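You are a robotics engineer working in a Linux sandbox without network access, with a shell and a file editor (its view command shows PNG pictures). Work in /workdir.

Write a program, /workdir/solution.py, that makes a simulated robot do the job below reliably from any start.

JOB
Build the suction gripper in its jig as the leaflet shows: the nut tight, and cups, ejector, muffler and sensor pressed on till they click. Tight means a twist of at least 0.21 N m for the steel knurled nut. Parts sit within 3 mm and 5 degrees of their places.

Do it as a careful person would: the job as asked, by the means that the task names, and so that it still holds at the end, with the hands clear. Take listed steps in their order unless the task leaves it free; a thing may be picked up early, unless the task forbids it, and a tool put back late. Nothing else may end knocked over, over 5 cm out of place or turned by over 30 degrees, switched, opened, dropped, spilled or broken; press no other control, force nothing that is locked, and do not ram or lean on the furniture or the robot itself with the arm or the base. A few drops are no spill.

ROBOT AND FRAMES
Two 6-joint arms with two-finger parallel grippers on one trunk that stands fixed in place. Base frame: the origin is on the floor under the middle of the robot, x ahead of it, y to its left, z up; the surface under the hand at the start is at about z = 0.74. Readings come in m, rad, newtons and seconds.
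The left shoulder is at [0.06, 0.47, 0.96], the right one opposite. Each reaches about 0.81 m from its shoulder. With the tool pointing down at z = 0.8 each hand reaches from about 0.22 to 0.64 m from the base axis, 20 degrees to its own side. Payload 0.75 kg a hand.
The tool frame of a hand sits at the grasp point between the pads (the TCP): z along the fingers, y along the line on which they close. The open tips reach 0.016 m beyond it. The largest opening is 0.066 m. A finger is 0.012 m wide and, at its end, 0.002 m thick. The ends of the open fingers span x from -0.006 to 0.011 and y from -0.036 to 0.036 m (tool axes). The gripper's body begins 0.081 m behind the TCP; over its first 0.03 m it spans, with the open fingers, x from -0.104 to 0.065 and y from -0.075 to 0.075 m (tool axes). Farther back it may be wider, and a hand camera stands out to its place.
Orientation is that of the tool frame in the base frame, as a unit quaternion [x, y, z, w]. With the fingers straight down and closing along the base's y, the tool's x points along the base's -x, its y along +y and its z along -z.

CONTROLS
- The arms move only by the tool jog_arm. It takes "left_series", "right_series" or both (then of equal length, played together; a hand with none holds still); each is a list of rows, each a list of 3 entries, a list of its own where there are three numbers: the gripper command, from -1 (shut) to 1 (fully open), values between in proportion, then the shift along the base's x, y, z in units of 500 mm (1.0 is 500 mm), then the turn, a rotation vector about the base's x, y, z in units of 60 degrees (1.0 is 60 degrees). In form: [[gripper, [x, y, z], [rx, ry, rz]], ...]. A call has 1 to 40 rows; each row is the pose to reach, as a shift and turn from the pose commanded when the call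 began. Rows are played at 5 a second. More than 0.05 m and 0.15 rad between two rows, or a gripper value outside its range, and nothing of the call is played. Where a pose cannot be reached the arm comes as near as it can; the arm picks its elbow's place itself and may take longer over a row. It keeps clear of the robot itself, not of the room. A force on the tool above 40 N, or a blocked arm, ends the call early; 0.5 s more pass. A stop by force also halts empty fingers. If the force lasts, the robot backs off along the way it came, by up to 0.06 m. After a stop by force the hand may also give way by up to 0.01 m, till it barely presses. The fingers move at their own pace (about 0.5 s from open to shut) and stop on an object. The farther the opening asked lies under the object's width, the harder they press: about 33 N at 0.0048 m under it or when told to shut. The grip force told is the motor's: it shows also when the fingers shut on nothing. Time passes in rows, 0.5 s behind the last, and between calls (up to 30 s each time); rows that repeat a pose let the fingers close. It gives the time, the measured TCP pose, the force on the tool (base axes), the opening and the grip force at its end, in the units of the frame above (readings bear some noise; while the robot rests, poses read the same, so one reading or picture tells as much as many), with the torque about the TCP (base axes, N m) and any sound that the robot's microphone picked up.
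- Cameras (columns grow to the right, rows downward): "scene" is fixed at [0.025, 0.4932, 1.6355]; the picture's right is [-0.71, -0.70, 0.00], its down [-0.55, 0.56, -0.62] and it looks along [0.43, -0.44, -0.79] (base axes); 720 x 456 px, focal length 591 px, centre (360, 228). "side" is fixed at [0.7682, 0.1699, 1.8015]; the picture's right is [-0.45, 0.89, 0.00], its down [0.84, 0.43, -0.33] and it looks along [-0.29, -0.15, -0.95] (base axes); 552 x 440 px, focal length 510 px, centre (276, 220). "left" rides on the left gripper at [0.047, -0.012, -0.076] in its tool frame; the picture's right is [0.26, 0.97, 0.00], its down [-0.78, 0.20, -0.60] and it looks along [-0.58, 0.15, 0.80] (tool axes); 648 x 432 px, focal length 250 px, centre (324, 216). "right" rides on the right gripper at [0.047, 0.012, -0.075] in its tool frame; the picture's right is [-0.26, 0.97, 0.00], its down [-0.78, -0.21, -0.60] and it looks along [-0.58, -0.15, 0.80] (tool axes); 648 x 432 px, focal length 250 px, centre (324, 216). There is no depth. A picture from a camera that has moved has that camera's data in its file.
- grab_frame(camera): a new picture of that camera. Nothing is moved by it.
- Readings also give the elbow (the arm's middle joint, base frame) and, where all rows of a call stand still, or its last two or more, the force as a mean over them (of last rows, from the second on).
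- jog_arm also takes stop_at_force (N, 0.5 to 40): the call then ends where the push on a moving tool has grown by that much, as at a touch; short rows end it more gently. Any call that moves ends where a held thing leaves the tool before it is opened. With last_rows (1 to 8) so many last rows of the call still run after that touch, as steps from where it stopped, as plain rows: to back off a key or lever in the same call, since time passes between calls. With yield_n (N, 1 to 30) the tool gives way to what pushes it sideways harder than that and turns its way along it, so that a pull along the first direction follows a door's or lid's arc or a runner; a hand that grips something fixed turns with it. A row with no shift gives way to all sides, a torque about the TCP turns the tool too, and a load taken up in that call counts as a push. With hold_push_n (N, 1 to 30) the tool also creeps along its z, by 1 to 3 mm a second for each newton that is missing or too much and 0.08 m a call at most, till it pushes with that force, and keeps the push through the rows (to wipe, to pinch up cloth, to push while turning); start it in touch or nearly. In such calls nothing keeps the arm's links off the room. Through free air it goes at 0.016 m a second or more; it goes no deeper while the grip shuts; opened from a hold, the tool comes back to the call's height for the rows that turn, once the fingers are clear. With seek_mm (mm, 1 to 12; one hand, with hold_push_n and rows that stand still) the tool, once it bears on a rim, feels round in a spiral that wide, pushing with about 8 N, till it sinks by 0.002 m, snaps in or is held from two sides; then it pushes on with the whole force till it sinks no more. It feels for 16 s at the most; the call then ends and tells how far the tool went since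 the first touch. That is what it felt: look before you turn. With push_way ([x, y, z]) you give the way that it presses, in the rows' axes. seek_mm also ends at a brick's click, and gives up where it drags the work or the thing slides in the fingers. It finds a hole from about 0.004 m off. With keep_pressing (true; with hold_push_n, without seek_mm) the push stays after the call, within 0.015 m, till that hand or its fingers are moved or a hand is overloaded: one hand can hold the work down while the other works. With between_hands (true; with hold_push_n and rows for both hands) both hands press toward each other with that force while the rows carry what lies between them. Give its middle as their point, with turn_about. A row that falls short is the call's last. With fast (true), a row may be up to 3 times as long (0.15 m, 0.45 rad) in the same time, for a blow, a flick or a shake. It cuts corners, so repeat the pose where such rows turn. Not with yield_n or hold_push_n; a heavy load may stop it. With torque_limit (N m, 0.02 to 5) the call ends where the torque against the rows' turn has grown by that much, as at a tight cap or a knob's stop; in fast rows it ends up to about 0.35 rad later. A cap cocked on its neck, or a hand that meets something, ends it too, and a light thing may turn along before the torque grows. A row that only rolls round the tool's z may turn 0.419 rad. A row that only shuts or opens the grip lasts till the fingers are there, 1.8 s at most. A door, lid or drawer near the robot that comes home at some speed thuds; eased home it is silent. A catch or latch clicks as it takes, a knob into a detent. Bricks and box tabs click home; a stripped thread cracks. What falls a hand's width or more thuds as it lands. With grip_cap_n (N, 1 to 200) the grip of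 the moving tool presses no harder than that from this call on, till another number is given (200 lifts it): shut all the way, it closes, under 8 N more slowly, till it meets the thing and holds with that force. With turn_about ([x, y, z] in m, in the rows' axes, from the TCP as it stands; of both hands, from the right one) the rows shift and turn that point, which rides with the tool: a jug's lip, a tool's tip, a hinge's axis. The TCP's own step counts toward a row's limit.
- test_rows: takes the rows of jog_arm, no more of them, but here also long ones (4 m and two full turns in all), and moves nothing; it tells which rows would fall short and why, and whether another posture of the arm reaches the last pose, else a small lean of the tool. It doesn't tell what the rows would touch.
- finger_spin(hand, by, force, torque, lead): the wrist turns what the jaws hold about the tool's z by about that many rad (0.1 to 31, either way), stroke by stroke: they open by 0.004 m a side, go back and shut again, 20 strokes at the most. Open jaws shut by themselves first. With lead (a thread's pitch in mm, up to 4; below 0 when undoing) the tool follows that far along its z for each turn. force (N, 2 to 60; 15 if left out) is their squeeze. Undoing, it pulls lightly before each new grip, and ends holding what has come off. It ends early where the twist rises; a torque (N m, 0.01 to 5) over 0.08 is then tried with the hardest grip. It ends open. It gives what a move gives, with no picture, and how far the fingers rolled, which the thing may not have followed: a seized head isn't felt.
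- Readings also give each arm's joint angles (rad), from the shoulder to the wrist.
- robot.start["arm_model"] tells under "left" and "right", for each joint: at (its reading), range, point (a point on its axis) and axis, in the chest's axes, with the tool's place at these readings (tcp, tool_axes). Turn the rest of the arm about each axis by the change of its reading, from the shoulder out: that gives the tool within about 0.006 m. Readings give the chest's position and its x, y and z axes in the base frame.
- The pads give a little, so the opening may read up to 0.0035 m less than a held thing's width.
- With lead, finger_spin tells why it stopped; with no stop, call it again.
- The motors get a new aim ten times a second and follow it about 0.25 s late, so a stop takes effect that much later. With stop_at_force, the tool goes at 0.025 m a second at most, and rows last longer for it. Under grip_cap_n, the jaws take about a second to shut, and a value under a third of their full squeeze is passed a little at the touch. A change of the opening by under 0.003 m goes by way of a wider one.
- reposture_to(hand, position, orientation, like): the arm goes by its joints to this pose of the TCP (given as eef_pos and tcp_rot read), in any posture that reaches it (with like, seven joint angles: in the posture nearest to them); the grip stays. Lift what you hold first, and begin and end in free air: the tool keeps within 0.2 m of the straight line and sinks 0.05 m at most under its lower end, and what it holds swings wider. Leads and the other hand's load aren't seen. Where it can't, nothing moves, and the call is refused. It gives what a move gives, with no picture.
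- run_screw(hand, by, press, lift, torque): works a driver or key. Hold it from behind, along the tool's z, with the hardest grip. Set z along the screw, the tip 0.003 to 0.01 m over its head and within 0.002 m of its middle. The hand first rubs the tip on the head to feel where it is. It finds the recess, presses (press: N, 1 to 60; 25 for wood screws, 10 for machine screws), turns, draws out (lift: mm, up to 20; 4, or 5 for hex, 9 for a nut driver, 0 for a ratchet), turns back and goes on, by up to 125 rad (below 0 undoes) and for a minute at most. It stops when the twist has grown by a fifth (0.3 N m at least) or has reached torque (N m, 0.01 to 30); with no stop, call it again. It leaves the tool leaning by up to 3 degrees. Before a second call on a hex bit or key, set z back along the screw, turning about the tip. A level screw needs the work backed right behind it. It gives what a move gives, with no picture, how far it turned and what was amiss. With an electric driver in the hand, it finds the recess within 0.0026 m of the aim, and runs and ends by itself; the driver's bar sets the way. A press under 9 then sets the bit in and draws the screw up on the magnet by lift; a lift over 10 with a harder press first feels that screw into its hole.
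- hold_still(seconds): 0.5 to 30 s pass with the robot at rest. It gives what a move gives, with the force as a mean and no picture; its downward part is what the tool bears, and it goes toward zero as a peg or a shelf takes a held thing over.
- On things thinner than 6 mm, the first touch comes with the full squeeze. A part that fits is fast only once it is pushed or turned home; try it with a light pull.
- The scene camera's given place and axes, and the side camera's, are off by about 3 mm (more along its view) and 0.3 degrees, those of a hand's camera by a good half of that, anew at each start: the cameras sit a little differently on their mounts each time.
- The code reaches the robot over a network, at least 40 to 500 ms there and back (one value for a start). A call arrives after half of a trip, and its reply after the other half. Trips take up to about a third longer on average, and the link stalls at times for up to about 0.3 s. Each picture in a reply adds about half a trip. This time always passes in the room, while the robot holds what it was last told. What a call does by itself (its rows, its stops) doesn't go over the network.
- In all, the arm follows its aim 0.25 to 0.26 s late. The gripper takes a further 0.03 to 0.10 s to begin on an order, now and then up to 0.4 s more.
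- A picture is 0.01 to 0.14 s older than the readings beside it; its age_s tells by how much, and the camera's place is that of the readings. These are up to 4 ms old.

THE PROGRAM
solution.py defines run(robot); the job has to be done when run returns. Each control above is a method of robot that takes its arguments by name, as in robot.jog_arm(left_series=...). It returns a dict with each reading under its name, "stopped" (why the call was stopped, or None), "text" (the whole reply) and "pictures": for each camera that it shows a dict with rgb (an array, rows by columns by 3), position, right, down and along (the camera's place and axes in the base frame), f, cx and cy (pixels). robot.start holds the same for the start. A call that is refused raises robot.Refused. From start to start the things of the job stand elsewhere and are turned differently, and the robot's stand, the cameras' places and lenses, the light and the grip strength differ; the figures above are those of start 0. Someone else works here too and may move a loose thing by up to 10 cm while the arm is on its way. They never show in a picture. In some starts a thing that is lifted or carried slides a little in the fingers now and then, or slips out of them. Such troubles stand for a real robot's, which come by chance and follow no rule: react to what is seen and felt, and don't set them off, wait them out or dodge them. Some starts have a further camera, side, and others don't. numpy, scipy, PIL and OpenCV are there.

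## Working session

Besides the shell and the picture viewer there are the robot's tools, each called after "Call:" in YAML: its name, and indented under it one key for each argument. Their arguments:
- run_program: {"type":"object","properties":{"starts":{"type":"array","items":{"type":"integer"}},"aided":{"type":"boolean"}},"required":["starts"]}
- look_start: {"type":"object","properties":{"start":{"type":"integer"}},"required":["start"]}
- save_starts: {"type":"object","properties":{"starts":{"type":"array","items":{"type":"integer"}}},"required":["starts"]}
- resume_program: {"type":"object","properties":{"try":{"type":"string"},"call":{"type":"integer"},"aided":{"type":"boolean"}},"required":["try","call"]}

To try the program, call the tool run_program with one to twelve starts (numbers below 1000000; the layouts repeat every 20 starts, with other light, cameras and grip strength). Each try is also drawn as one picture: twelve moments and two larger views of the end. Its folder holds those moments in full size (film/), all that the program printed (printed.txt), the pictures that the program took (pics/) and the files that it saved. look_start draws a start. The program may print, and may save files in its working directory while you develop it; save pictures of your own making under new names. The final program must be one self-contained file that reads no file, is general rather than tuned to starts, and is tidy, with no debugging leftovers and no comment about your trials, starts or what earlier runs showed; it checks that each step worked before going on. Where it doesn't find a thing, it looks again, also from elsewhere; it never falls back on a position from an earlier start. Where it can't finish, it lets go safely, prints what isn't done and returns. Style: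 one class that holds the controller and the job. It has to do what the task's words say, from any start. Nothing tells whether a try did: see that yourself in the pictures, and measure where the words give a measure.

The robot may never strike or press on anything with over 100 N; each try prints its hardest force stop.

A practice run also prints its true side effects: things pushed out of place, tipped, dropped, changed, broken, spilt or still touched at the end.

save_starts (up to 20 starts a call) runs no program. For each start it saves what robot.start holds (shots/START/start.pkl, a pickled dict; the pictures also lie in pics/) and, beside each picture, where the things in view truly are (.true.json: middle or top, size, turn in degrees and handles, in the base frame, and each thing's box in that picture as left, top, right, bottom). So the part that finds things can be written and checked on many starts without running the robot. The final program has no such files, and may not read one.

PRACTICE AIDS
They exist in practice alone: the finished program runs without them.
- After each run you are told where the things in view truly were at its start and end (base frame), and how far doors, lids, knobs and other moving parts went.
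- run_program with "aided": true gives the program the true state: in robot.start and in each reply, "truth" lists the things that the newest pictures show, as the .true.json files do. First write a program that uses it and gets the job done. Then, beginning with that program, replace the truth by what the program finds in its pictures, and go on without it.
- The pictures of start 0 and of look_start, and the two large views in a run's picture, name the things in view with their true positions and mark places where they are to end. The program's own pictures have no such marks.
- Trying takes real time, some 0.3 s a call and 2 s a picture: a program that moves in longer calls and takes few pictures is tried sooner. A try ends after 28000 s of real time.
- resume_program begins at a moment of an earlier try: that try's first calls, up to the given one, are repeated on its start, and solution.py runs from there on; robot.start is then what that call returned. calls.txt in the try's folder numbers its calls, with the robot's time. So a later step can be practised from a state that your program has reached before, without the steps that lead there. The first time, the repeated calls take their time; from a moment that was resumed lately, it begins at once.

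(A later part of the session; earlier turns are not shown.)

```bash
cd /workdir && cat src/d_shapes.py src/e_search.py
```

```text
# ---------------------------------------------------------------- the things, in mm from the middle of their foot

TABLE = 0.74
STEM_PLACES = [(31, -90), (-31, -90), (48, 90), (-48, 90)]
TRAY_COLUMNS = (-82.5, -27.5, 27.5, 82.5)


def mark(x, y, z, stuff):
    return block(x, y, (z - 0.1, z + 0.1), stuff)


def slab(x, y, height, stuff):
    """A plate whose sides lie in shadow."""
    return [block((-x, x), (-y, y), (height - 0.5, height), stuff),
            block((0.3 - x, x - 0.3), (0.3 - y, y - 0.3), (0, height - 0.5), "hole", foot=False)]


def jig_shape():
    shape = slab(76, 122, 10, "plate") + [mark((-68, -56), (-35.2, 35.2), 10, "white")]
    for at in STEM_PLACES:
        shape += turned([(10, 12.7), (31.2, 12.7)], "black", at)
    for side in (1, -1):
        for inner, z in ((15.6, (10, 16.3)), (17.1, (16.3, 17.8))):
            wall = sorted((side * inner, side * 23.25))
            shape += [block(wall, (-20, 20), z, "black"), block((-20, 20), wall, z, "black")]
        for y in (113, -113):
            shape += turned([(10, 4.1), (12.5, 4.1)], "steel", (side * 66.9, y))
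    return shape


def tray_shape():
    rings = [turned([(8, 11.75), (14.1, 11.75)], "hole", (60, y))[0] for y in TRAY_COLUMNS]
    return slab(90, 114.5, 8, "tray") + rings


def frame_shape():
    shape = [block((-22, 22), (-76, 76), (0, 8), "orange"), block((-61, 61), (76, 104), (0, 8), "orange"),
             block((-44, 44), (-104, -76), (0, 8), "orange")] + disc(5.4, 8, "hole")
    for at in STEM_PLACES:
        shape += disc(4.7, 8, "hole", at)
    for y, stuff in ((52, "black"), (-52, "yellow")):
        shape.append(mark((-18, 18), (y - 11, y + 11), 8, stuff))
        for x, radius in ((-10, 3.5), (11, 2.4)):
            shape += turned([(8, radius), (13.8, radius), (15, radius - 1.2)], "steel", (x, y))
    return shape


def ejector_shape():
    return ([block((-18.65, 18.65), (-11.8, 11.8), (0, 25), "black"), mark((-14.9, -6.5), (-8.2, 8.2), 25, "white"),
             block((-31, -19), (-5.5, 5.5), (10.5, 21.5), "finger", foot=False)])


def sensor_shape():
    return ([block((-18, 18), (-13, 13), (0, 24), "yellow"), mark((0, 12.7), (-10, 10), 24, "black")]
            + disc(2.7, 24.3, "hole", (-9.7, 6.1)) + disc(2.7, 24.3, "hole", (-9.7, -6.1)))


SHAPES = {
    "jig": jig_shape(),
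    "tray": tray_shape(),
    "frame": frame_shape(),
    "ejector": ejector_shape(),
    "sensor": sensor_shape(),
    "holder": [block((-20, 20), (-20, 20), (0, 14), "black")],
    "flange": (turned([(9, 28), (19, 28), (20, 27), (20, 20), (33, 20), (34, 19)], "alloy")
               + turned([(34, 4.7), (52.3, 4.7), (54, 3.9)], "steel")),
    "stem": turned([(0, 7.2), (1, 8), (21, 8), (22, 7), (22, 3.95), (59.3, 3.95), (62, 2.2)], "steel"),
    "nut": turned([(0, 15.7), (15, 15.7)], "steel") + disc(5.4, 15, "hole"),
    "muffler": (turned([(0, 3), (1.2, 3.85), (12, 3.85), (12, 7.6), (17.4, 7.6)], "black")
                + turned([(17.4, 7.5), (39.8, 7.5), (42.1, 6.1)], "steel")),
    "sleeve": turned([(0, 8.85), (19.6, 8.85)], "red") + disc(4.4, 19.6, "hole"),
    "cup": turned([(0, 8.4), (13, 8.4), (15.9, 14), (18, 10), (23.9, 15), (26.4, 10), (31, 16), (32, 16)], "blue"),
}
BOSS = [block((-14.6, 14.6), (-14.6, 14.6), (0, 8), "alloy")]


# ---------------------------------------------------------------- the hand, in mm in the tool's axes

FINGER = ([(-1.1, 0, 16), (8.5, 0, 16.2), (-1.1, 2.5, 15.7), (8.6, 2.5, 15.7), (-14, 3.4, -20), (16, 17.5, -20),
           (-29, 8, -63), (27, 8, -65), (-29, 20, -59), (25, 28, -54)],
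          [(28.3, 8.5, -49), (28, 26, -47.6), (32.2, 8, -54), (28, 28, -54), (31.4, 8.3, -65), (28, 26, -60),
           (25, 8.4, -73), (13, 26, -72), (-22, 9, -76), (-22, 30, -76), (20.5, 7.6, -43), (18, 26, -46)])
FINGER_LINES = np.array([[(8.58, 2.52, 15.73), (15.92, 17.48, -20)], [(-1.07, -0.15, 15.94), (-13.98, 3.4, -20)],
                         [(8.36, -0.02, 16.19), (-1.07, -0.15, 15.94)]])


def fingers(opening):
    return [solid((np.array(part) + [0, opening / MM / 2, 0]) * [1, side, 1], "finger")
            for part in FINGER for side in (1, -1)]


def hand_body(side):
    """The rail, the wrist and the two camera mounts."""
    rail = [(x * w, y * reach, z) for w, reach in ((36, 25), (24, 75)) for x in (1, -1) for y in (1, -1)
            for z in (-79, -111)]
    eye = [(x, y * (1 if side == "right" else -1), z) for y in (0, 26)
           for x, z in ((65.5, -81), (51, -70.5), (36, -85), (55, -96))]
    return [solid(rail, "finger"), solid(eye, "finger"), block((-104, -30), (-24, 24), (-135, -82), "finger"),
            block((-38, 38), (-38, 38), (-225, -111), "finger")]


def finger_edges(view, hand, opening):
    """Samples of the fingertips' straight edges, with their normals pointing off the finger."""
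    sides = np.repeat([1, -1], 54)[:, None] * [0, 1, 0] + [1, 0, 1]
    shares = [(np.arange(count) + 0.7) / (count + 0.4) for count in (24, 24, 6)]
    points = np.vstack([a + (b - a) * share[:, None] for (a, b), share in zip(FINGER_LINES, shares)] * 2)
    steps = np.vstack([np.tile(b - a, (len(share), 1)) for (a, b), share in zip(FINGER_LINES, shares)] * 2)
    edges = SimpleNamespace(bodies=[hand], points=(points * MM + [0, opening / 2, 0]) * sides,
                            steps=steps * sides * MM / 24, owner=np.zeros(108, int), weight=np.ones(108),
                            filter=np.tile(unit(np.array([0.3, 1, 1])), (108, 1)), signed=np.ones(108, bool),
                            outer=np.ones(108, bool))
    _, pixels, normals, _ = edge_pixels(view, edges)
    cores = project(view, moved(placed(hand), np.array([3 * MM, opening / 2 + 5 * MM, -8 * MM]) * sides))[0]
    edges.steps *= np.sign(np.sum((pixels - cores) * normals, axis=1))[:, None]
    return edges


def skin(shape):
    """Points all over the edges and tops of some solids."""
    points = []
    for part in shape:
        low, high = part.corners.min(0), part.corners.max(0)
        spans = [np.linspace(a, b, int((b - a) / (10 * MM)) + 2) for a, b in zip(low[:2], high[:2])]
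        top = np.stack(np.meshgrid(*spans, [high[2]]), -1).reshape(-1, 3)
        points += [part.corners, top[depth_in(part, top) > -1e-5]]
    return np.vstack(points)


def depth_in(part, points):
    return -(points @ part.planes[:, :3].T + part.planes[:, 3]).max(1)


def gap_to(shape, T, cloud):
    """How far some solids at a pose stay from the table and from a cloud of points, up to 4 cm."""
    local, gap = moved(inverse(T), cloud), 0.04
    for part in shape:
        near = local[np.sum((local - part.middle) ** 2, axis=1) < (part.radius + gap) ** 2]
        gap = min(gap, moved(T, part.corners)[:, 2].min() - TABLE, -depth_in(part, near).max(initial=-1))
    return gap


# ---------------------------------------------------------------- finding things by their colours

# Logarithms of green over red, of blue over green and of the brightness over the mat's: means, then deviations.
TONES = {
    "mat": (0.22, 0, 0, 0.055, 0.04, 0.3), "plate": (0.01, 0.025, 0, 0.045, 0.04, 0.35),
    "black": (0.05, 0.14, -0.83, 0.06, 0.07, 0.22), "tray": (0.035, 0.11, -0.6, 0.06, 0.055, 0.18),
    "orange": (-0.58, -0.5, -0.15, 0.13, 0.13, 0.35), "red": (-0.78, 0.09, -0.4, 0.17, 0.08, 0.35),
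    "blue": (0.48, 0.33, 0, 0.12, 0.07, 0.35), "yellow": (-0.15, -0.68, 0.2, 0.07, 0.19, 0.35),
    "white": (-0.01, -0.02, 0.55, 0.045, 0.04, 0.25), "alloy": (0, 0, 0.2, 0.05, 0.04, 0.35),
    "steel": (0.01, -0.01, 0.05, 0.06, 0.055, 0.45), "hole": (0, 0.08, -0.6, 0.3, 0.15, 0.4),
    "room": (0, 0, 0, 9, 9, 9), "finger": (0.04, 0.1, -0.6, 0.15, 0.15, 0.5),
}


def likeness(view):
    """For each stuff and pixel, from 0 to 1, how well the pixel's colour suits that stuff."""
    if view.likeness is None:
        logs = np.log(cv2.GaussianBlur(view.image, (0, 0), 0.7) + 6)
        tones = np.dstack([logs[..., 1] - logs[..., 0], logs[..., 2] - logs[..., 1], logs.mean(2)])
        on_mat = (np.abs(tones[..., 0] - 0.22) < 0.11) & (np.abs(tones[..., 1]) < 0.07)
        tones[..., 2] -= np.median(tones[..., 2][on_mat] if on_mat.sum() > 2000 else tones[..., 2])
        table = np.array([TONES[name] for name in COLOURS], np.float32)
        view.likeness = np.array([1 / (1 + (np.sum(((tones - t[:3]) / t[3:]) ** 2, 2) / 7) ** 2) for t in table])
    return view.likeness


def cloud_of(bodies):
    return np.vstack([moved(placed(b), part.corners) for b in bodies for part in b.shape])


def rendering(view, bodies, side=36):
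    """A square grid of pixels over the bodies, with what each would show if nothing else were there."""
    eye = placed(view.camera)[:3, 3]
    corners = project(view, cloud_of(bodies))[0].clip(-400, 1100)
    low, high = corners.min(0), corners.max(0)
    rim = 0.14 * (high - low).min() + 2
    pixels = np.stack(np.meshgrid(*np.linspace(low - rim, high + rim, side).T), -1).reshape(-1, 2)
    lines = sight_lines(view, pixels)
    depth, stuff, _ = cast(eye, lines, bodies)
    return pixels, lines, depth, stuff


def resemblance(view, bodies, others):
    """How well the colours suit the bodies where these should show, and what share of them should."""
    pixels, lines, depth, stuff = rendering(view, bodies)
    others = [b for b in others if not any(b is own for own in bodies)]
    shown = (depth < cast(placed(view.camera)[:3, 3], lines, others)[0] + 0.3 * MM) & inside(view, pixels, 1)
    shown &= np.isfinite(depth)
    if not shown.any():
        return 0.0, 0.0
    columns, rows = pixels[shown].round().astype(int).T
    weight = np.bincount(stuff[shown])[stuff[shown]] ** -0.3
    suits = likeness(view)[stuff[shown], rows, columns]
    return float(weight @ suits / weight.sum()), float(shown.sum() / np.isfinite(depth).sum())


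def template(view, bodies):
    """Points on the bodies with their stuff, and points just outside their outline."""
    side = 28
    _, lines, depth, stuff = rendering(view, bodies, side)
    hit = np.isfinite(depth)
    if hit.sum() < 8:
        return None
    mask = hit.reshape(side, side).astype(np.uint8)
    around = np.flatnonzero(cv2.dilate(mask, np.ones((5, 5))) > cv2.dilate(mask, np.ones((3, 3))))
    share = np.cumsum(np.bincount(stuff[hit])[stuff[hit]] ** -0.5)
    chosen = np.flatnonzero(hit)[np.searchsorted(share, (np.arange(60) + 0.5) / 60 * share[-1])]
    around = around[np.linspace(0, len(around) - 1, 24).astype(int)]
    eye = placed(view.camera)[:3, 3]
    points = eye + lines[chosen] * depth[chosen, None]
    beside = eye + lines[around] * ((points[:, 2].mean() - eye[2]) / lines[around, 2])[:, None]
    return np.vstack([points, beside]), stuff[chosen], np.bincount(stuff[hit]).argmax()


def covered(view, bodies):
    """The pixels that the bodies take up."""
    mask = np.zeros(view.image.shape[:2], np.uint8)
    for thing in bodies:
        for part in thing.shape:
            pixels, depth = project(view, moved(placed(thing), part.corners))
            if depth.max() > 0.01:
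                cv2.fillConvexPoly(mask, cv2.convexHull(pixels.clip(-9000, 9000).astype(np.int32)), 1)
    return mask > 0


def likely_poses(view, bodies, rests, period, area, hidden, count=3):
    """The poses of the first body, from a grid over the area and all turns of each rest, that suit the colours best."""
    maps = np.pad(np.where(hidden, np.float32(0.4), likeness(view)), ((0, 0), (1, 1), (1, 1)), constant_values=0.4)
    leader, before = bodies[0], bodies[0].T
    radius = np.ptp(cloud_of(bodies), axis=0)[:2].max() / 2
    pitch = np.clip(0.2 * radius, 3 * MM, 9 * MM)
    grid = np.stack(np.meshgrid(np.arange(*area[0], pitch), np.arange(*area[1], pitch), [0]), -1).reshape(-1, 3)
    grid = grid[inside(view, project(view, grid + TABLE * UP)[0], 10)]
    tiles = np.unique(np.floor(grid / 0.16), axis=0, return_inverse=True)[1].ravel()
    found = []
    for places in (grid[tiles == k] for k in np.unique(tiles)):
        middle = places.mean(0)
        for rest in rests:
            turn = period if lean_of(rest) < 0.5 else 2 * np.pi
            for yaw in np.linspace(0, turn, max(1, int(turn * radius / pitch / 1.7)), endpoint=False):
                leader.T = upright(middle, yaw) @ rest
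                sampled = template(view, bodies)
                if sampled is None:
                    continue
                points, stuff, main = sampled
                pixels = project(view, points[None] + (places - middle)[:, None])[0] + 1.5
                columns, rows = (pixels[..., k].clip(0, maps.shape[2 - k] - 1).astype(int) for k in (0, 1))
                within = maps[stuff, rows[:, :len(stuff)], columns[:, :len(stuff)]].mean(1)
                merit = within * (1 - 0.7 * maps[main, rows[:, len(stuff):], columns[:, len(stuff):]].mean(1))
                for _ in range(count):
                    best = merit.argmax()
                    found.append((merit[best], shifted(leader.T, places[best] - middle)))
                    merit[np.linalg.norm(places - places[best], axis=1) < radius] = 0
    leader.T = before
    poses = []
    for merit, T in sorted(found, key=lambda entry: -entry[0]):
        steps = [twist_between(T, other) for other in poses]
        if merit > 0.3 and all(np.linalg.norm(s[:3]) + radius * np.linalg.norm(s[3:]) > 0.8 * radius for s in steps):
            poses.append(T)
            if len(poses) == count:
                break
    return poses


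def resting_spread(T, shift_mm, turn_deg):
    """Covariance, in its own axes, of a thing that may slide and turn on a level face."""
    axes = np.kron(np.eye(2), T[:3, :3])
    return axes.T @ spread([shift_mm, shift_mm, 0.15], [0.15, 0.15, turn_deg]) @ axes


def held_spread(T, shift_mm, turn_deg):
    """Covariance, in its own axes, of a thing in the hand that may slide between the pads and pivot on them."""
    grip = inverse(T) @ pose(GRIP_POINT)
    axes = np.kron(np.eye(2), grip[:3, :3])
    axes[:3, 3:] = np.cross(grip[:3, 3], grip[:3, :3].T).T
    return axes @ spread([shift_mm, 0.4, shift_mm], [0.7, turn_deg, 0.7]) @ axes.T


def boss_merits(view, flange, others, yaws):
    """How well a picture of the flange from below bears out each of some turns of its square boss."""
    copy = body(flange.shape, placed(flange), spread(3, [1, 1, 0.1]))
    align(view, [copy], [copy], others)
    centred, copy.cov, merits = copy.T, spread(1, [1, 1, 0.1]), []
    for yaw in yaws:
        copy.T = centred
        edges = visible_edges(view, [copy, body(BOSS, upright((0, 0, 0), yaw), parent=copy)], others)
        keep_edges(edges, (edges.owner == 0) | (edges.points[:, 2] < 7.9 * MM))
        own = edges.owner == 1
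        edges.weight = np.where(own, np.minimum(edge_pixels(view, edges)[3] / 3, 1), edges.weight / 2)
        refine([(view, edges)], [copy], [centred], (2, 1.5, 1, 0.7, 0.7))
        merits.append(edges.weight[own] @ edges.match[own] / edges.weight[own].sum() if own.any() else 0.0)
    return np.array(merits)
```

```bash
cd /workdir && cat exp5.py exp7.py exp8.py tools/devtail.py tools/build.py; cat tools/mock.py
```

```text
def job(b):
    todo=getattr(b,'todo',0)
    def step(k,f):
        if todo<=k<STOP and k not in SKIP: f(); b.todo=k+1; b.checkpoint(f'{k}')
    one=lambda n:b.named(n)[0]
    def loose(n): return [p for p in b.named(n) if not rides_on(p,b.jig)][0]
    step(0,b.survey)
    step(1,lambda:b.fit(one('flange'),b.jig,(0,0,10)))
    for k,at in enumerate(STEM_PLACES): step(2+k,lambda:b.fit(loose('stem'),b.jig,(*at,22)))
    step(6,lambda:b.fit(one('frame'),b.jig,(0,0,44)))
    step(8,lambda:b.fit(one('ejector'),one('frame'),(0,52,8)))
    step(9,lambda:b.fit(one('sensor'),one('frame'),(0,-52,8)))
    step(10,lambda:b.fit(one('muffler'),one('ejector'),(6.1,0,25)))
    for k,at in enumerate(STEM_PLACES): step(11+k,lambda:b.fit(loose('sleeve'),one('frame'),(*at,8)))
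    for k,at in enumerate(STEM_PLACES): step(15+k,lambda:b.fit(loose('cup'),one('frame'),(*at,28)))
    for a in b.arms: b.park(a)
STOP=99
SKIP=()
def job(b):
    nut=b.named('nut')[0]; nut.shape=SHAPES['nut']
    seat=b.jig.T@pose((0,0,0.052))
    arm,seat=b.fetch(nut,seat); b.seat=seat
    how=HANDLING['nut']
    b.travel(arm, backed_off(shifted(seat, 0.012*UP) @ inverse(nut.T), 0.04)); b.look(arm,nut)
    outward=unit(arm.hand.T[:3,2]*[1,1,0])
    over=lambda h: shifted(seat,(0.012+h)*UP-0.8*MM*outward)@inverse(nut.T)
    b.glide(arm,over(5*MM),0.005); b.look(arm,nut); holes=moved(nut.T,how.holes)
    b.settle(arm,over(5*MM),holes,1.3*MM,3.5*MM)
    b.bear(arm,b.short_step(arm,over(-3*MM),holes,2*MM),2.4); b.look(arm,nut)
    b.bear(arm,b.sinking(arm,2*MM),3); b.look(arm,nut)
    b.checkpoint('on stud')
    def sweep(arm,point,tilt,h0,h1,tag,**k):
        path=[arm.q]
        for h in np.linspace(h0,h1,int(abs(h1-h0)/0.11)+2)[1:]: path.append(joints_for(arm,hand_pose(point,h,tilt),path[-1][3]))
        aims=b.aims_along(arm,path); ok=b.jog(arm,aims+aims[-1:],**k)
        say(b.robot.n,'sweep',tag,ok,'miss',(moved(arm.hand.T,GRIP_POINT)-point)*1e3,'qerr',((arm.q-path[-1])*1e3).round(0),'F',b.reply[arm.side+'_force'],'M',b.reply[arm.side+'_moment'],'open',round(arm.opening*1e3,1),'t',b.reply['clock']); return ok
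    T=arm.hand.T; h=np.arctan2(-T[0,1],T[1,1]); tilt=np.arccos(-T[2,2])
    end=b.heading_to(arm,seat[:3,3])-(45 if arm is b.left else 22)*DEG
    sweep(arm,moved(T,GRIP_POINT)-3*MM*UP,tilt,h,end,'first'); b.look(arm,nut)
    local=pose((0,0,(inverse(b.jig.T)@placed(nut))[2,3]))
    b.let_go(arm,b.jig,local,spread([0.4,0.4,2],[1,1,0.1])); b.look(arm,nut)
    b.checkpoint('let go')
    if arm is not b.left: b.park(arm)
    arm=b.left; mid=b.heading_to(arm,seat[:3,3]); h0,h1,tilt=mid+45*DEG,mid-45*DEG,32*DEG
    def grip(): return np.r_[seat[:2,3],placed(nut)[2,3]+0.0105]
    arm.jaws=0.0434
    b.travel(arm,backed_off(hand_pose(grip(),h0,tilt),0.04)); b.look(arm,nut)
    b.glide(arm,hand_pose(grip(),h0,tilt),0.006)
    limits=[0.15,0.3,0.45,None,None]
    for k in range(48):
        nut.prior=pose((0,0,nut.T[2,3])); b.look(arm,nut); b.settle(arm,hand_pose(grip(),h0,tilt),[GRIP_POINT],2*MM,2*MM)
        b.set_jaws(arm,0)
        z=placed(nut)[2,3]
        ok=sweep(arm,grip(),tilt,h0,h1,f'turn {k}',**({'torque_limit':limits[0]} if limits[0] else {}))
        if not ok or not limits[0]:
            r=b.robot.hold_still(seconds=0.5); say('   still',r['left_moment'],r['left_force']); limits.pop(0)
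        b.set_jaws(arm,0.0434)
        if k%6==0 or not ok: b.look(arm,nut)
        if not limits: break
        T=arm.hand.T; h=np.arctan2(-T[0,1],T[1,1])
        if not ok:
            b.glide(arm,backed_off(T,0.03)); b.regain_aim(arm); b.glide(arm,hand_pose(grip(),h,tilt),0.006); b.checkpoint(f'stop {k}')
        sweep(arm,grip(),tilt,h,h0,'back')
        if k in (20,26): b.checkpoint(f'stroke {k}')
    b.glide(arm,backed_off(arm.hand.T,0.05)); b.look(arm,nut)
def job(b):
    nut=b.named('nut')[0]; seat=b.jig.T@pose((0,0,0.052)); b.seat=seat
    def truth():
        t=[t for t in b.robot.truth if 'nut' in t['name']]; return t[0]['yaw']+90 if t else None
    def sweep(arm,point,tilt,h0,h1,tag,**k):
        path=[arm.q]
        for h in np.linspace(h0,h1,int(abs(h1-h0)/0.11)+2)[1:]: path.append(joints_for(arm,hand_pose(point,h,tilt),path[-1][3]))
        aims=b.aims_along(arm,path); ok=b.jog(arm,aims+aims[-1:],**k); T=arm.hand.T
        say(b.robot.n,'sweep',tag,'h',round((np.arctan2(-T[0,1],T[1,1])-mid)/DEG,1),'lag',((arm.q-arm.aim)*1e3).round(0),'M',b.reply[arm.side+'_moment'],'open',round(arm.opening*1e3,1),'miss',(moved(T,GRIP_POINT)-point)*1e3); return ok
    def steps(arm,point,tilt,hs,tag):
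        path=[arm.q]+[joints_for(arm,hand_pose(point,h,tilt),arm.q[3]) for h in hs]
        for k,aim in enumerate(b.aims_along(arm,path)[2:]):
            b.jog(arm,[aim]); T=arm.hand.T
            
            say(b.robot.n,'step',tag,'h',round((np.arctan2(-T[0,1],T[1,1])-mid)/DEG,1),'lag',((arm.q-arm.aim)*1e3).round(0),'M',b.reply[arm.side+'_moment'],'open',round(arm.opening*1e3,1),'nut',truth())
    arm=b.left; mid=b.heading_to(arm,seat[:3,3]); h0,h1,tilt=mid+45*DEG,mid-45*DEG,32*DEG
    grip=lambda z=10.5: np.r_[seat[:2,3],seat[2,3]+z*MM]
    def now(): T=arm.hand.T; return np.arctan2(-T[0,1],T[1,1])
    for z,tag in ((10.5,'A'),(8.5,'B'),(10.5,'C')):
        sweep(arm,grip(z),tilt,now(),mid+18*DEG,'back'); b.look(arm,nut)
        b.settle(arm,hand_pose(grip(z),mid+18*DEG,tilt),[GRIP_POINT],1.5*MM,1.2*MM); b.set_jaws(arm,0)
        steps(arm,grip(z),tilt,mid+np.arange(15,-22,-3)*DEG,tag)
        if tag=='C':
            r=b.robot.hold_still(seconds=5); say('still',r['left_moment'])
        b.set_jaws(arm,0.0434)
    sweep(arm,grip(),tilt,now(),mid+18*DEG,'back'); b.look(arm,nut)
    steps(arm,grip(),tilt,mid+np.arange(15,-22,-6)*DEG,'open')
    sweep(arm,grip(),tilt,now(),mid+18*DEG,'back'); b.set_jaws(arm,0)
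    steps(arm,grip(),tilt,mid+np.arange(15,-10,-6)*DEG,'D')
    steps(arm,grip(),tilt,mid+np.arange(-7,22,2)*DEG,'undo'); b.set_jaws(arm,0.0434); b.look(arm,nut)
import pickle, time, traceback, os
np.set_printoptions(linewidth=200, suppress=True, precision=2)
U6 = np.array([MM] * 3 + [DEG] * 3)
RESUME = None; T0 = time.time()
LOGF = open('log.txt', 'w')
def say(*a):
    print(*a, file=LOGF, flush=True)
def overlay(view, edges, zoom=1.5):
    im = cv2.resize(np.clip(view.image * min(2.0, 110 / view.image.mean()), 0, 255).astype(np.uint8)[..., ::-1], None, fx=zoom, fy=zoom, interpolation=cv2.INTER_CUBIC)
    if edges is not None and len(edges.points):
        px = edge_pixels(view, edges)[1]; m = getattr(edges, 'match', np.zeros(len(px)))
        for p, k in zip(px, m):
            cv2.circle(im, tuple(((p + 0.5) * zoom * 16 - 8).astype(int)), 8, (0, 255, 0) if k > 0.4 else (0, 0, 255), -1, cv2.LINE_AA, 4)
    return im[::-1, ::-1]
class Spy:
    def __init__(s, robot):
        s.r = robot; s.start = robot.start; s.Refused = robot.Refused; s.n = 0; s.truth = robot.start.get('truth'); s.pic = None
    def __getattr__(s, name):
        def call(**kw):
            s.n += 1
            try: r = getattr(s.r, name)(**kw)
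            except s.Refused as e:
                say(s.n, name, 'REFUSED', e); raise
            if r.get('truth'): s.truth = r['truth']
            if name == 'grab_frame': s.pic = list(r['pictures'].values())[0]
            else:
                odd = [l for l in r['text'].split('\n') if not l.startswith(('left_', 'right_', 'chest', 'clock', 'left joints', 'right joints', 'truth', 'stops so far')) and l]
                if odd or r['stopped']: say('   #', s.n, name, r['stopped'], odd)
            return r
        return call
class Dev(GripperBuilder):
    def __init__(s, robot):
        s.moves = []; s.looks = []
        if RESUME:
            st = pickle.load(open(RESUME, 'rb')); s.__dict__.update(st['state']); s.robot = Spy(robot); s.robot.n = st['n']; s.clicked = False; s.moves = []; s.looks = []
        else: super().__init__(Spy(robot))
    def state(s): return {k: v for k, v in s.__dict__.items() if k not in ('robot', 'moves', 'looks', 'view', 'reply', 'views')} | dict(views={})
    def checkpoint(s, tag):
        s.take_readings(s.robot.hold_still(seconds=0.5))
        pickle.dump(dict(state=s.state(), n=s.robot.n), open(f'cp_{s.robot.n}.pkl', 'wb')); say('=== checkpoint', tag, s.robot.n, 'clock', s.reply['clock'], 'cpu', round(time.process_time()), 'wall', round(time.time() - T0))
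    def rec(s, kind, arm, q0, extra):
        s.moves.append((s.robot.n, kind, arm.side, q0, arm.q.copy(), arm.aim.copy(), extra, s.reply.get(arm.side + '_force'), s.reply.get(arm.side + '_moment'), arm.load.name if arm.load else None, s.reply['clock']))
    def jog(s, arm, aims, **k):
        q0, a0 = arm.q, arm.aim; ok = super().jog(arm, aims, **k); s.rec('jog', arm, q0, np.array([a0] + list(aims))); return ok
    def travel(s, arm, goal):
        super().travel(arm, goal); say(s.robot.n, 'travel', arm.side, 'tcp', arm.hand.T[:3, 3] * 1e3, 'q', arm.q, 'miss', (arm.hand.T[:3, 3] - goal[:3, 3]) * 1e3, 't', s.reply['clock'])
    def glide(s, arm, goal, *a, **k):
        d = goal[:3, 3] - arm.hand.T[:3, 3]; ok = super().glide(arm, goal, *a, **k)
        say(s.robot.n, 'glide', arm.side, 'by', d * 1e3, 'miss', (arm.hand.T[:3, 3] - goal[:3, 3]) * 1e3, 'qerr', ((arm.q - joints_for(arm, goal, arm.q[3])) * 1e3).round(0), 'F', s.reply[arm.side + '_force']); return ok
    def nudge(s, arm, goal, point):
        m = lambda: np.r_[(moved(arm.hand.T, point) - moved(goal, point)).mean(0) * 1e3, (rotation_vector(arm.hand.T[:3, :3] @ goal[:3, :3].T) / DEG)[:3 * (len(point) > 1)]]
        a, q0 = m(), arm.q; ok = super().nudge(arm, goal, point)
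        say(s.robot.n, 'nudge', a, '->', m(), 'want', ((arm.aim - s.aim_for(arm, q0)) * 1e3).round(0), 'got', ((arm.q - q0) * 1e3).round(0)); return ok
    def height_of(s, part, seat):
        s.seat = seat; return super().height_of(part, seat)
    def insert(s, arm, home, *a):
        s.seat = home(); return super().insert(arm, home, *a)
    def bear(s, arm, step, force, sway=False):
        h = lambda: (twist_between(s.seat, placed(arm.load)) / U6).round(1); a = h(); ok = super().bear(arm, step, force, sway)
        say(s.robot.n, 'bear', arm.load.name, round(force, 1), 'sway' * bool(sway), a[:3], '->', h(), 'F', s.reply[arm.side + '_force'], 'CLICK' * s.clicked); return ok
    def set_jaws(s, arm, o):
        super().set_jaws(arm, o); say(s.robot.n, 'jaws', round(o * 1e3, 1), '->', round(arm.opening * 1e3, 1), 'force', s.reply[arm.side + '_grasp_force'])
    def calibrate_camera(s, arm):
        super().calibrate_camera(arm); say('mount', arm.side, (arm.camera.T[:3, 3] - camera_mount(arm.side)[:3, 3]) * 1e3)
    def true_of(s, thing):
        T = placed(thing); best = None
        for t in s.robot.truth or []:
            if t['name'].split()[-1] == thing.name:
                c = moved(T, [-.006 * (thing.name == 'ejector'), 0, t['size'][2] / 2 - .01 * (thing.name == 'muffler')]); d = np.array(t['centre']) - c
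                if best is None or np.linalg.norm(d) < np.linalg.norm(best[0]): best = (d, t)
        return '' if best is None else f"true {np.array(best[1]['centre']) * 1e3} yaw {best[1]['yaw'] + 90} tilt {best[1]['tilt']} d {best[0] * 1e3}"
    def look(s, arm, *things, view=None):
        view = view or s.picture(arm); T0 = arm.hand.T; pri = [t.prior for t in things]
        pre = pickle.dumps(dict(state=s.state(), side=arm.side, things=[[k for k, b in enumerate(s.things) if b is t][0] for t in things], pic=s.robot.pic)) if KEEP else None
        if pre: open(f'pre_{s.robot.n}.pkl', 'wb').write(pre)
        ok = super().look(arm, *things, view=view); e = getattr(view, 'edges', None)
        say(s.robot.n, 'look', arm.side, 'anch' if view.anchored else '', 'hand', twist_between(T0, arm.hand.T) / U6, 'sup %.2f' % support(e)[0] if e is not None and hasattr(e, 'match') else '')
        for t, p in zip(things, pri):
            say('      ', t.name, 'ok' if t.seen else 'NOT SEEN', np.array(getattr(t, 'marks', 0)), 'v%.1f' % getattr(t, 'shown', 0), 'moved', twist_between(p, t.T) / U6, 'at', placed(t)[:3, 3] * 1e3, s.true_of(t))
        s.looks.append((s.robot.n, arm.side, arm.q.copy(), arm.hand.T.copy(), view.anchored, arm.load.name if arm.load else None))
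        cv2.imwrite(f'o_{s.robot.n:04d}.jpg', overlay(view, e), [1, 88]); return ok
    def match(s, view, thing, *a):
        r = super().match(view, thing, *a); say(s.robot.n, 'match', thing.name, round(r[0], 2), r[1][:3, 3] * 1e3, round(yaw_of(r[1]) / DEG)); return r
    def route(s, part, *a):
        t = time.process_time(); p = super().route(part, *a); H = [T @ p.grasp.hand for T in (p.start, p.goal)]
        say('route', p.arm.side, part.name, round(p.cost, 1), 'final' if p.final else 'relay', 'tilt', np.array([np.arccos(-h[2, 2]) for h in H]) / DEG, 'heading', np.array([np.arctan2(-h[0, 1], h[1, 1]) for h in H]) / DEG, 'to', p.goal[:3, 3] * 1e3, 'cpu', round(time.process_time() - t, 1)); return p
    def read_boss(s, arm):
        super().read_boss(arm); say('boss yaw in jig', (yaw_of(placed(arm.load)) - yaw_of(s.jig.T)) / DEG % 90, s.true_of(arm.load))
KEEP = True
def run(robot):
    b = Dev(robot)
    try: job(b)
    except Exception: say(traceback.format_exc()); print(traceback.format_exc()[-200:])
    pickle.dump(dict(moves=b.moves, looks=b.looks), open('rec.pkl', 'wb'))
    say('end', b.robot.n, 'cpu', round(time.process_time())); print('calls', b.robot.n)
import sys,glob
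src=''.join(open(f).read() for f in sorted(glob.glob('/workdir/src/[a-z]_*.py')))
if len(sys.argv)>1:
    src+='\n\n'+open('/workdir/tools/devtail.py').read()+'\n'+open(sys.argv[1]).read()
    for a in sys.argv[2:]: src+='\n'+a+'\n'
compile(src,'solution.py','exec'); open('/workdir/solution.py','w').write(src); print(len(src.splitlines()),'lines')
# python3 tools/mock.py cp.pkl ... : runs the dev solution.py on an ideal robot without pictures, from checkpoints
import sys,os,pickle,time
os.chdir('/tmp'); src=open('/workdir/solution.py').read(); exec(compile(src,'solution.py','exec'))
class Fake:
    class Refused(Exception): pass
    def __init__(s): s.start={}; s.clock=0
    def reply(s,text=''):
        r=dict(text=text,stopped=None,clock=s.clock)
        for a in s.b.arms:
            T=shifted(arm_pose(s.q[a.side]),a.shoulder); h=a.side
            r|={h+'_eef_pos':T[:3,3],h+'_tcp_rot':Rotation.from_matrix(T[:3,:3]).as_quat(),h+'_joint angles':np.insert(s.q[h]*JOINT_SIGNS[h],2,0),h+'_opening':s.o[h],h+'_force':[0,0,0],h+'_moment':[0,0,0],h+'_grasp_force':0}
        return r
    def hold_still(s,**k): return s.reply()
    def reposture_to(s,**k): return s.reply()
    def jog_arm(s,**k):
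        for a in s.b.arms:
            rows=k.get(a.side+'_series')
            if not rows: continue
            assert 1<=len(rows)<=40
            P=np.array([[0]*6]+[r[1]+r[2] for r in rows]); s.clock+=0.2*len(rows)+0.8
            assert np.linalg.norm(np.diff(P[:,:3],axis=0),axis=1).max()<=0.1 and all(-1<=r[0]<=1 for r in rows)
            A=arm_pose(a.aim); q=s.q[a.side]
            for row in P[1:]:
                T=pose(A[:3,3]+row[:3]*0.5,Rotation.from_rotvec(row[3:]*60*DEG).as_matrix()@A[:3,:3])
                assert np.linalg.norm(wrist_place(T))<0.606,'out of reach'
                aim=arm_joints(T,q[3]); r=aim.copy()
                for _ in range(3): r=r+aim-s.b.aim_for(a,r)-a.bias
                d=drag_of(r-aim); q=np.clip(q,r-d,r+d)
            s.q[a.side]=q; w=0
            for t in s.b.things:
                if t.name in HANDLING and np.linalg.norm(moved(placed(t),HANDLING[t.name].grip)-moved(true_pose(a,q),GRIP_POINT))<0.006 or t is a.load: w=HANDLING[t.name].width-0.001
            s.o[a.side]=max(w,(rows[-1][0]+1)/2*FULL_OPENING)
        return s.reply('heard: snap' if s.b.pressing else '')
class Mock(Dev):
    pressing=False
    def picture(s,arm): return None
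    def look(s,arm,*things,view=None):
        for t in things: t.seen=True; t.T=t.prior
        return True
    def press(s,*a,**k):
        s.pressing=True; r=GripperBuilder.press(s,*a,**k); s.pressing=False; return r
    def checkpoint(s,tag): say('===',tag,s.robot.n,'clock',round(s.robot.r.clock),'cpu',round(time.process_time()))
def boss_merits(view,flange,others,yaws): return np.random.rand(len(yaws))
_say=say
def say(*a):
    _say(*a)
    if str(a[0]).startswith(('route','===','note')): print(*a)
for f in sys.argv[1:]:
    RESUME=os.path.join('/workdir',f); r=Fake(); b=Mock(r); r.b=b; r.q={a.side:a.q for a in b.arms}; r.o={a.side:a.opening for a in b.arms}
    for t in b.things: t.shape=SHAPES[t.name]
    print('#####',f)
    try: job(b)
    except Exception: print(traceback.format_exc()[-900:])
```

View /workdir/start0/pics/000_scene.png

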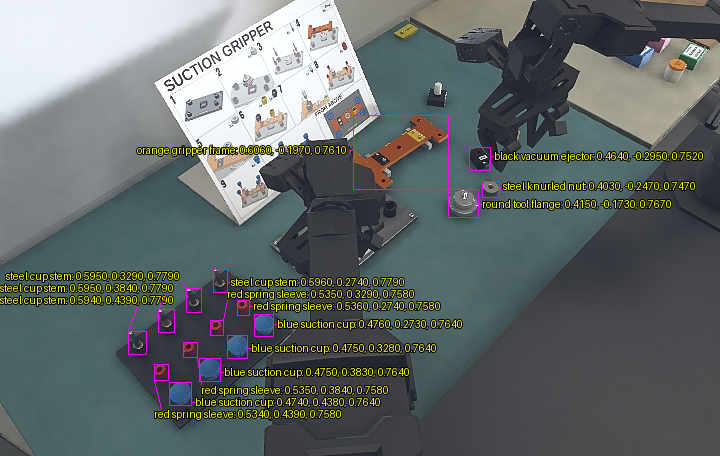

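```bash
cd /workdir; cat tools/sm.sh tools/lg.sh tools/show.py tools/err.py tools/pre.py tools/dims2.py /tmp/a4.py; ls runs
```

```text
#!/bin/bash
# sm.sh run... : short summary
for r in "$@"; do echo "--- $r"; grep -E "${PAT:-bear|^route|checkpoint|#|match|NOT SEEN|Error|note}" /workdir/runs/$r/log.txt | sed -E 's/ +/ /g; s/\[ /[/g; s/ ?\]/]/g' | cut -c1-${W:-140} | tail -n +${FROM:-1}; done
#!/bin/bash
# lg.sh run from to [width] : log lines between call numbers
awk -v a=$2 -v b=$3 '{ if ($1 ~ /^[0-9]+$/) n=$1; if (n>=a && n<=b) print }' /workdir/runs/$1/log.txt | grep -vE "^ +(File|~|\^|if todo|step|try:|self\.|s\.|say|if )|^Traceback|\^\^\^" | sed -E 's/ +/ /g; s/\[ /[/g; s/bias.*//; s/ ?\]/]/g' | cut -c1-${4:-170}
import sys,cv2,numpy as np
sys.path.insert(0,'/workdir/tools')
from mont import mont
# show.py run n1 n2 ... [crop=x0,y0,x1,y1] [cols=2] [zoom=1]
opt=dict(a.split('=') for a in sys.argv[1:] if '=' in a); ims=[];labs=[]; run=None
for a in sys.argv[1:]:
    if '=' in a: continue
    if not a.isdigit(): run=a; continue
    im=cv2.imread(f'/workdir/runs/{run}/o_{int(a):04d}.jpg')
    if 'crop' in opt: x0,y0,x1,y1=map(int,opt['crop'].split(',')); im=im[y0:y1,x0:x1]
    z=float(opt.get('zoom',1)); im=cv2.resize(im,None,fx=z,fy=z,interpolation=cv2.INTER_CUBIC if z>1 else cv2.INTER_AREA)
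    ims.append(im); labs.append(run[4:]+' '+a)
cv2.imwrite('/workdir/v/a.png',mont(ims,int(opt.get('cols',2)),labs))
exec(open('/workdir/tools/pre.py').read())
import re,sys,glob
np.set_printoptions(precision=1,suppress=True,linewidth=200)
num=lambda s:np.array([float(x) for x in s.split()])
TJ=pose([0.535,0.03,0.74])
def rows(run):
    rec=pickle.load(open(f'/workdir/runs/{run}/rec.pkl','rb')); looks={l[0]:l for l in rec['looks']}
    cps=sorted(glob.glob(f'/workdir/runs/{run}/pre_*.pkl'),key=lambda f:int(re.findall(r'pre_(\d+)',f)[0]))
    jig=pickle.load(open(cps[-1],'rb'))['state']['jig'].T
    n=None
    for l in open(f'/workdir/runs/{run}/log.txt'):
        m=re.match(r'(\d+) look',l)
        if m: n=int(m[1]); continue
        m=re.match(r'\s+(\w+) ok .*moved \[(.*?)\] at \[(.*?)\] true \[(.*?)\].* d \[(.*?)\]',l)
        if m and n in looks:
            true=num(m[4])/1e3; mine=true-num(m[5])/1e3
            _,side,q,T,anch,load=looks[n]
            e=moved(jig@inverse(TJ),true)-mine
            h=np.arctan2(-T[0,1],T[1,1])
            yield n,side,m[1],load,anch,mine,(rot_z(h).T@e)*1e3,np.arccos(-T[2,2])/DEG,num(m[2])
if __name__=='__main__':
    from collections import defaultdict
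    G=defaultdict(list)
    for run in sys.argv[1:]:
        for n,side,name,load,anch,mine,e,tilt,mv in rows(run):
            near=abs(mine[0]-.535)<.09 and abs(mine[1]-.03)<.13
            if anch and near and np.abs(e).max()<9: G[(name,'held' if load==name else 'rest',run[4:],side)].append(e)
    for k in sorted(G): a=np.array(G[k]); print(*k,len(a),'mean',a.mean(0),'sd',a.std(0))
exec(open('/workdir/tools/dev.py').read())
exec(compile(open('/workdir/src/f_builder.py').read(),'f','exec'))
U6 = np.array([MM] * 3 + [DEG] * 3)
def load(run,n,reshape=True):
    "builder, arm, things, view as they were just before look n"
    p=pickle.load(open(f'/workdir/runs/{run}/pre_{n}.pkl','rb'))
    b=GripperBuilder.__new__(GripperBuilder); b.__dict__.update(p['state'])
    if reshape:
        for t in b.things: t.shape=SHAPES[t.name]
    arm=getattr(b,p['side']); return b,arm,[b.things[k] for k in p['things']],make_view(p['pic'],arm.camera)
def raw(view,centre,w,h,zoom):
    x0=int(np.clip(centre[0]-w/2,0,view.image.shape[1]-w));y0=int(np.clip(centre[1]-h/2,0,view.image.shape[0]-h))
    im=view.image[y0:y0+h,x0:x0+w]; im=np.clip(im*min(2.5,115/im.mean()),0,255).astype(np.uint8)[::-1,::-1,::-1]
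    return cv2.resize(im,None,fx=zoom,fy=zoom,interpolation=cv2.INTER_CUBIC)
exec(open('/workdir/tools/dims.py').read())
np.set_printoptions(precision=2,suppress=True,linewidth=200)
def anchored_view(run,n,name,skip=('ejector','sensor','muffler','sleeve','cup','nut')):
    "a view whose hand pose comes from the jig, the frame and the stems alone"
    b,arm,th,view=load(run,n); part=[t for t in th if t.name==name]; part=part[0] if part else b.named(name)[0]
    keep=b.things; others=[body(t.shape,placed(t),name=t.name) for t in keep if t is not part]
    b.things=[t for t in keep if t.name not in skip]
    b.look(arm,view=view); ok=view.anchored
    cov=refine([(view,view.edges)],[arm.hand],[arm.hand.T],(0.7,)) if ok else None
    hand=body(arm.hand.shape,arm.hand.T,cov); view.camera=body([],arm.camera.T,parent=hand); view.hand=hand; view.T0=hand.T.copy(); view.tag=f'{run[4:]} {n}'; view.others=others
    view.part=part; view.guess=placed(part); view.b=b
    return view if ok else None
def rest_fit(groups,name,shape,P,fixed=(),lift=0,its=8,show=12,zc=0.02):
    "groups: [(run,[n..],z)] the part rests at height z (mm) in each group of views"
    things={};V=[]
    for g,(run,ns,z) in enumerate(groups):
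        vs=[v for v in (anchored_view(run,n,name) for n in ns) if v]
        O=pose((g*1.5,0,0)); T=vs[-1].guess; T=upright(np.r_[T[:2,3],z*MM],yaw_of(T))
        t=body(shape(P),T,resting_spread(T,4,3 if LOOKS_ALIKE.get(name,1) else 0.1),name=name)
        align(vs[0],[t],[t],[vs[0].hand]+vs[0].others,count=8); t.T=O@upright(np.r_[t.T[:2,3],z*MM],yaw_of(t.T))
        t.cov=spread([3,3,0.05],[0.1,0.1,3 if LOOKS_ALIKE.get(name,1) else 0.01])
        for v in vs:
            v.hand.T=O@v.hand.T; v.T0=v.hand.T.copy(); v.t=t
            for o in v.others: o.T=O@o.T
        things[g]=t; V+=vs
    for k in range(2): P=dimfit({name:shape},P,V,things,list(things.values()),its=its,fixed=fixed)
    V=V[::max(1,len(V)//show)][:show]
    ims=[overlay(v,v.e,2.6,(project(v,moved(v.t.T,[0,0,zc]))[0],120,150)) for v in V]
    cv2.imwrite('/workdir/v/a.png',mont(ims,6,[v.tag+' %.2f'%support(v.e)[0] for v in V]))
    return P
exec(open('/workdir/tools/dims2.py').read())
def sl(P): return turned([(0,P['r']),(P['h'],P['r'])],'red')+disc(P['ri'],P['h'],'hole')
rest_fit([('025_start7',[430,433,435,438],740),('025_start7',[489,492,494,497],740),('025_start7',[468],792),('025_start7',[527],792)],'sleeve',sl,dict(r=8.9,h=20,ri=4.3),zc=.01)
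def se(P):
    h=P['h']
    return ([block((-P['x'],P['x']), (-P['y'],P['y']), (0,h), "yellow"), mark((P['d0'],P['d1']), (-P['dy'],P['dy']), h, "black")]
            + disc(P['br'], h+.3, "hole", (P['bx'],P['by'])) + disc(P['br'], h+.3, "hole", (P['bx'],-P['by'])))
rest_fit([('025_start3',[365,367,369,372],740),('025_start12',[312,314,316,318],740),('025_start3',[396],792),('025_start7',[355],792),('025_start12',[334],792)],'sensor',se,dict(x=18,y=13,h=24,d0=0,d1=12.7,dy=10,br=2.7,bx=-9.7,by=6.1),zc=.01)
def ej(P):
    h=P['h']
    return [block((-P['x'],P['x']), (-P['y'],P['y']), (0,h), "black"), mark((P['d0'],P['d1']), (-P['dy'],P['dy']), h, "white"),block((-31, -19), (-5.5, 5.5), (10.5, 21.5), "finger", foot=False)]
rest_fit([('025_start3',[306,309,311,313],740),('025_start7',[292,295,297,299],740),('023_start1',[336,339,341,343],740),('025_start12',[264,266,268],740),('025_start3',[342],792),('025_start7',[317],792),('025_start12',[289],792),('023_start1',[376],792)],'ejector',ej,dict(x=19,y=12,h=25,d0=-15.3,d1=-6.7,dy=8.3),zc=.01)
002_start5
003_start0
004_start0
005_start0
006_start0
006_start1
007_start12
008_start0
009_start0
010_start0
010_start1
010_start12
011_start0
012_start0
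013_start0
014_start0
014_start12
015_start0
015_start12
016_start0
016_start12
017_start12
018_start0
019_start0
020_start0
021_start12
021_start3
021_start7
022_start1
022_start12
022_start3
023_start1
023_start12
023_start3
024_start12
024_start3
024_start5
024_start7
025_start12
025_start3
025_start5
025_start7
026_start3
027_start3
028_start3
```

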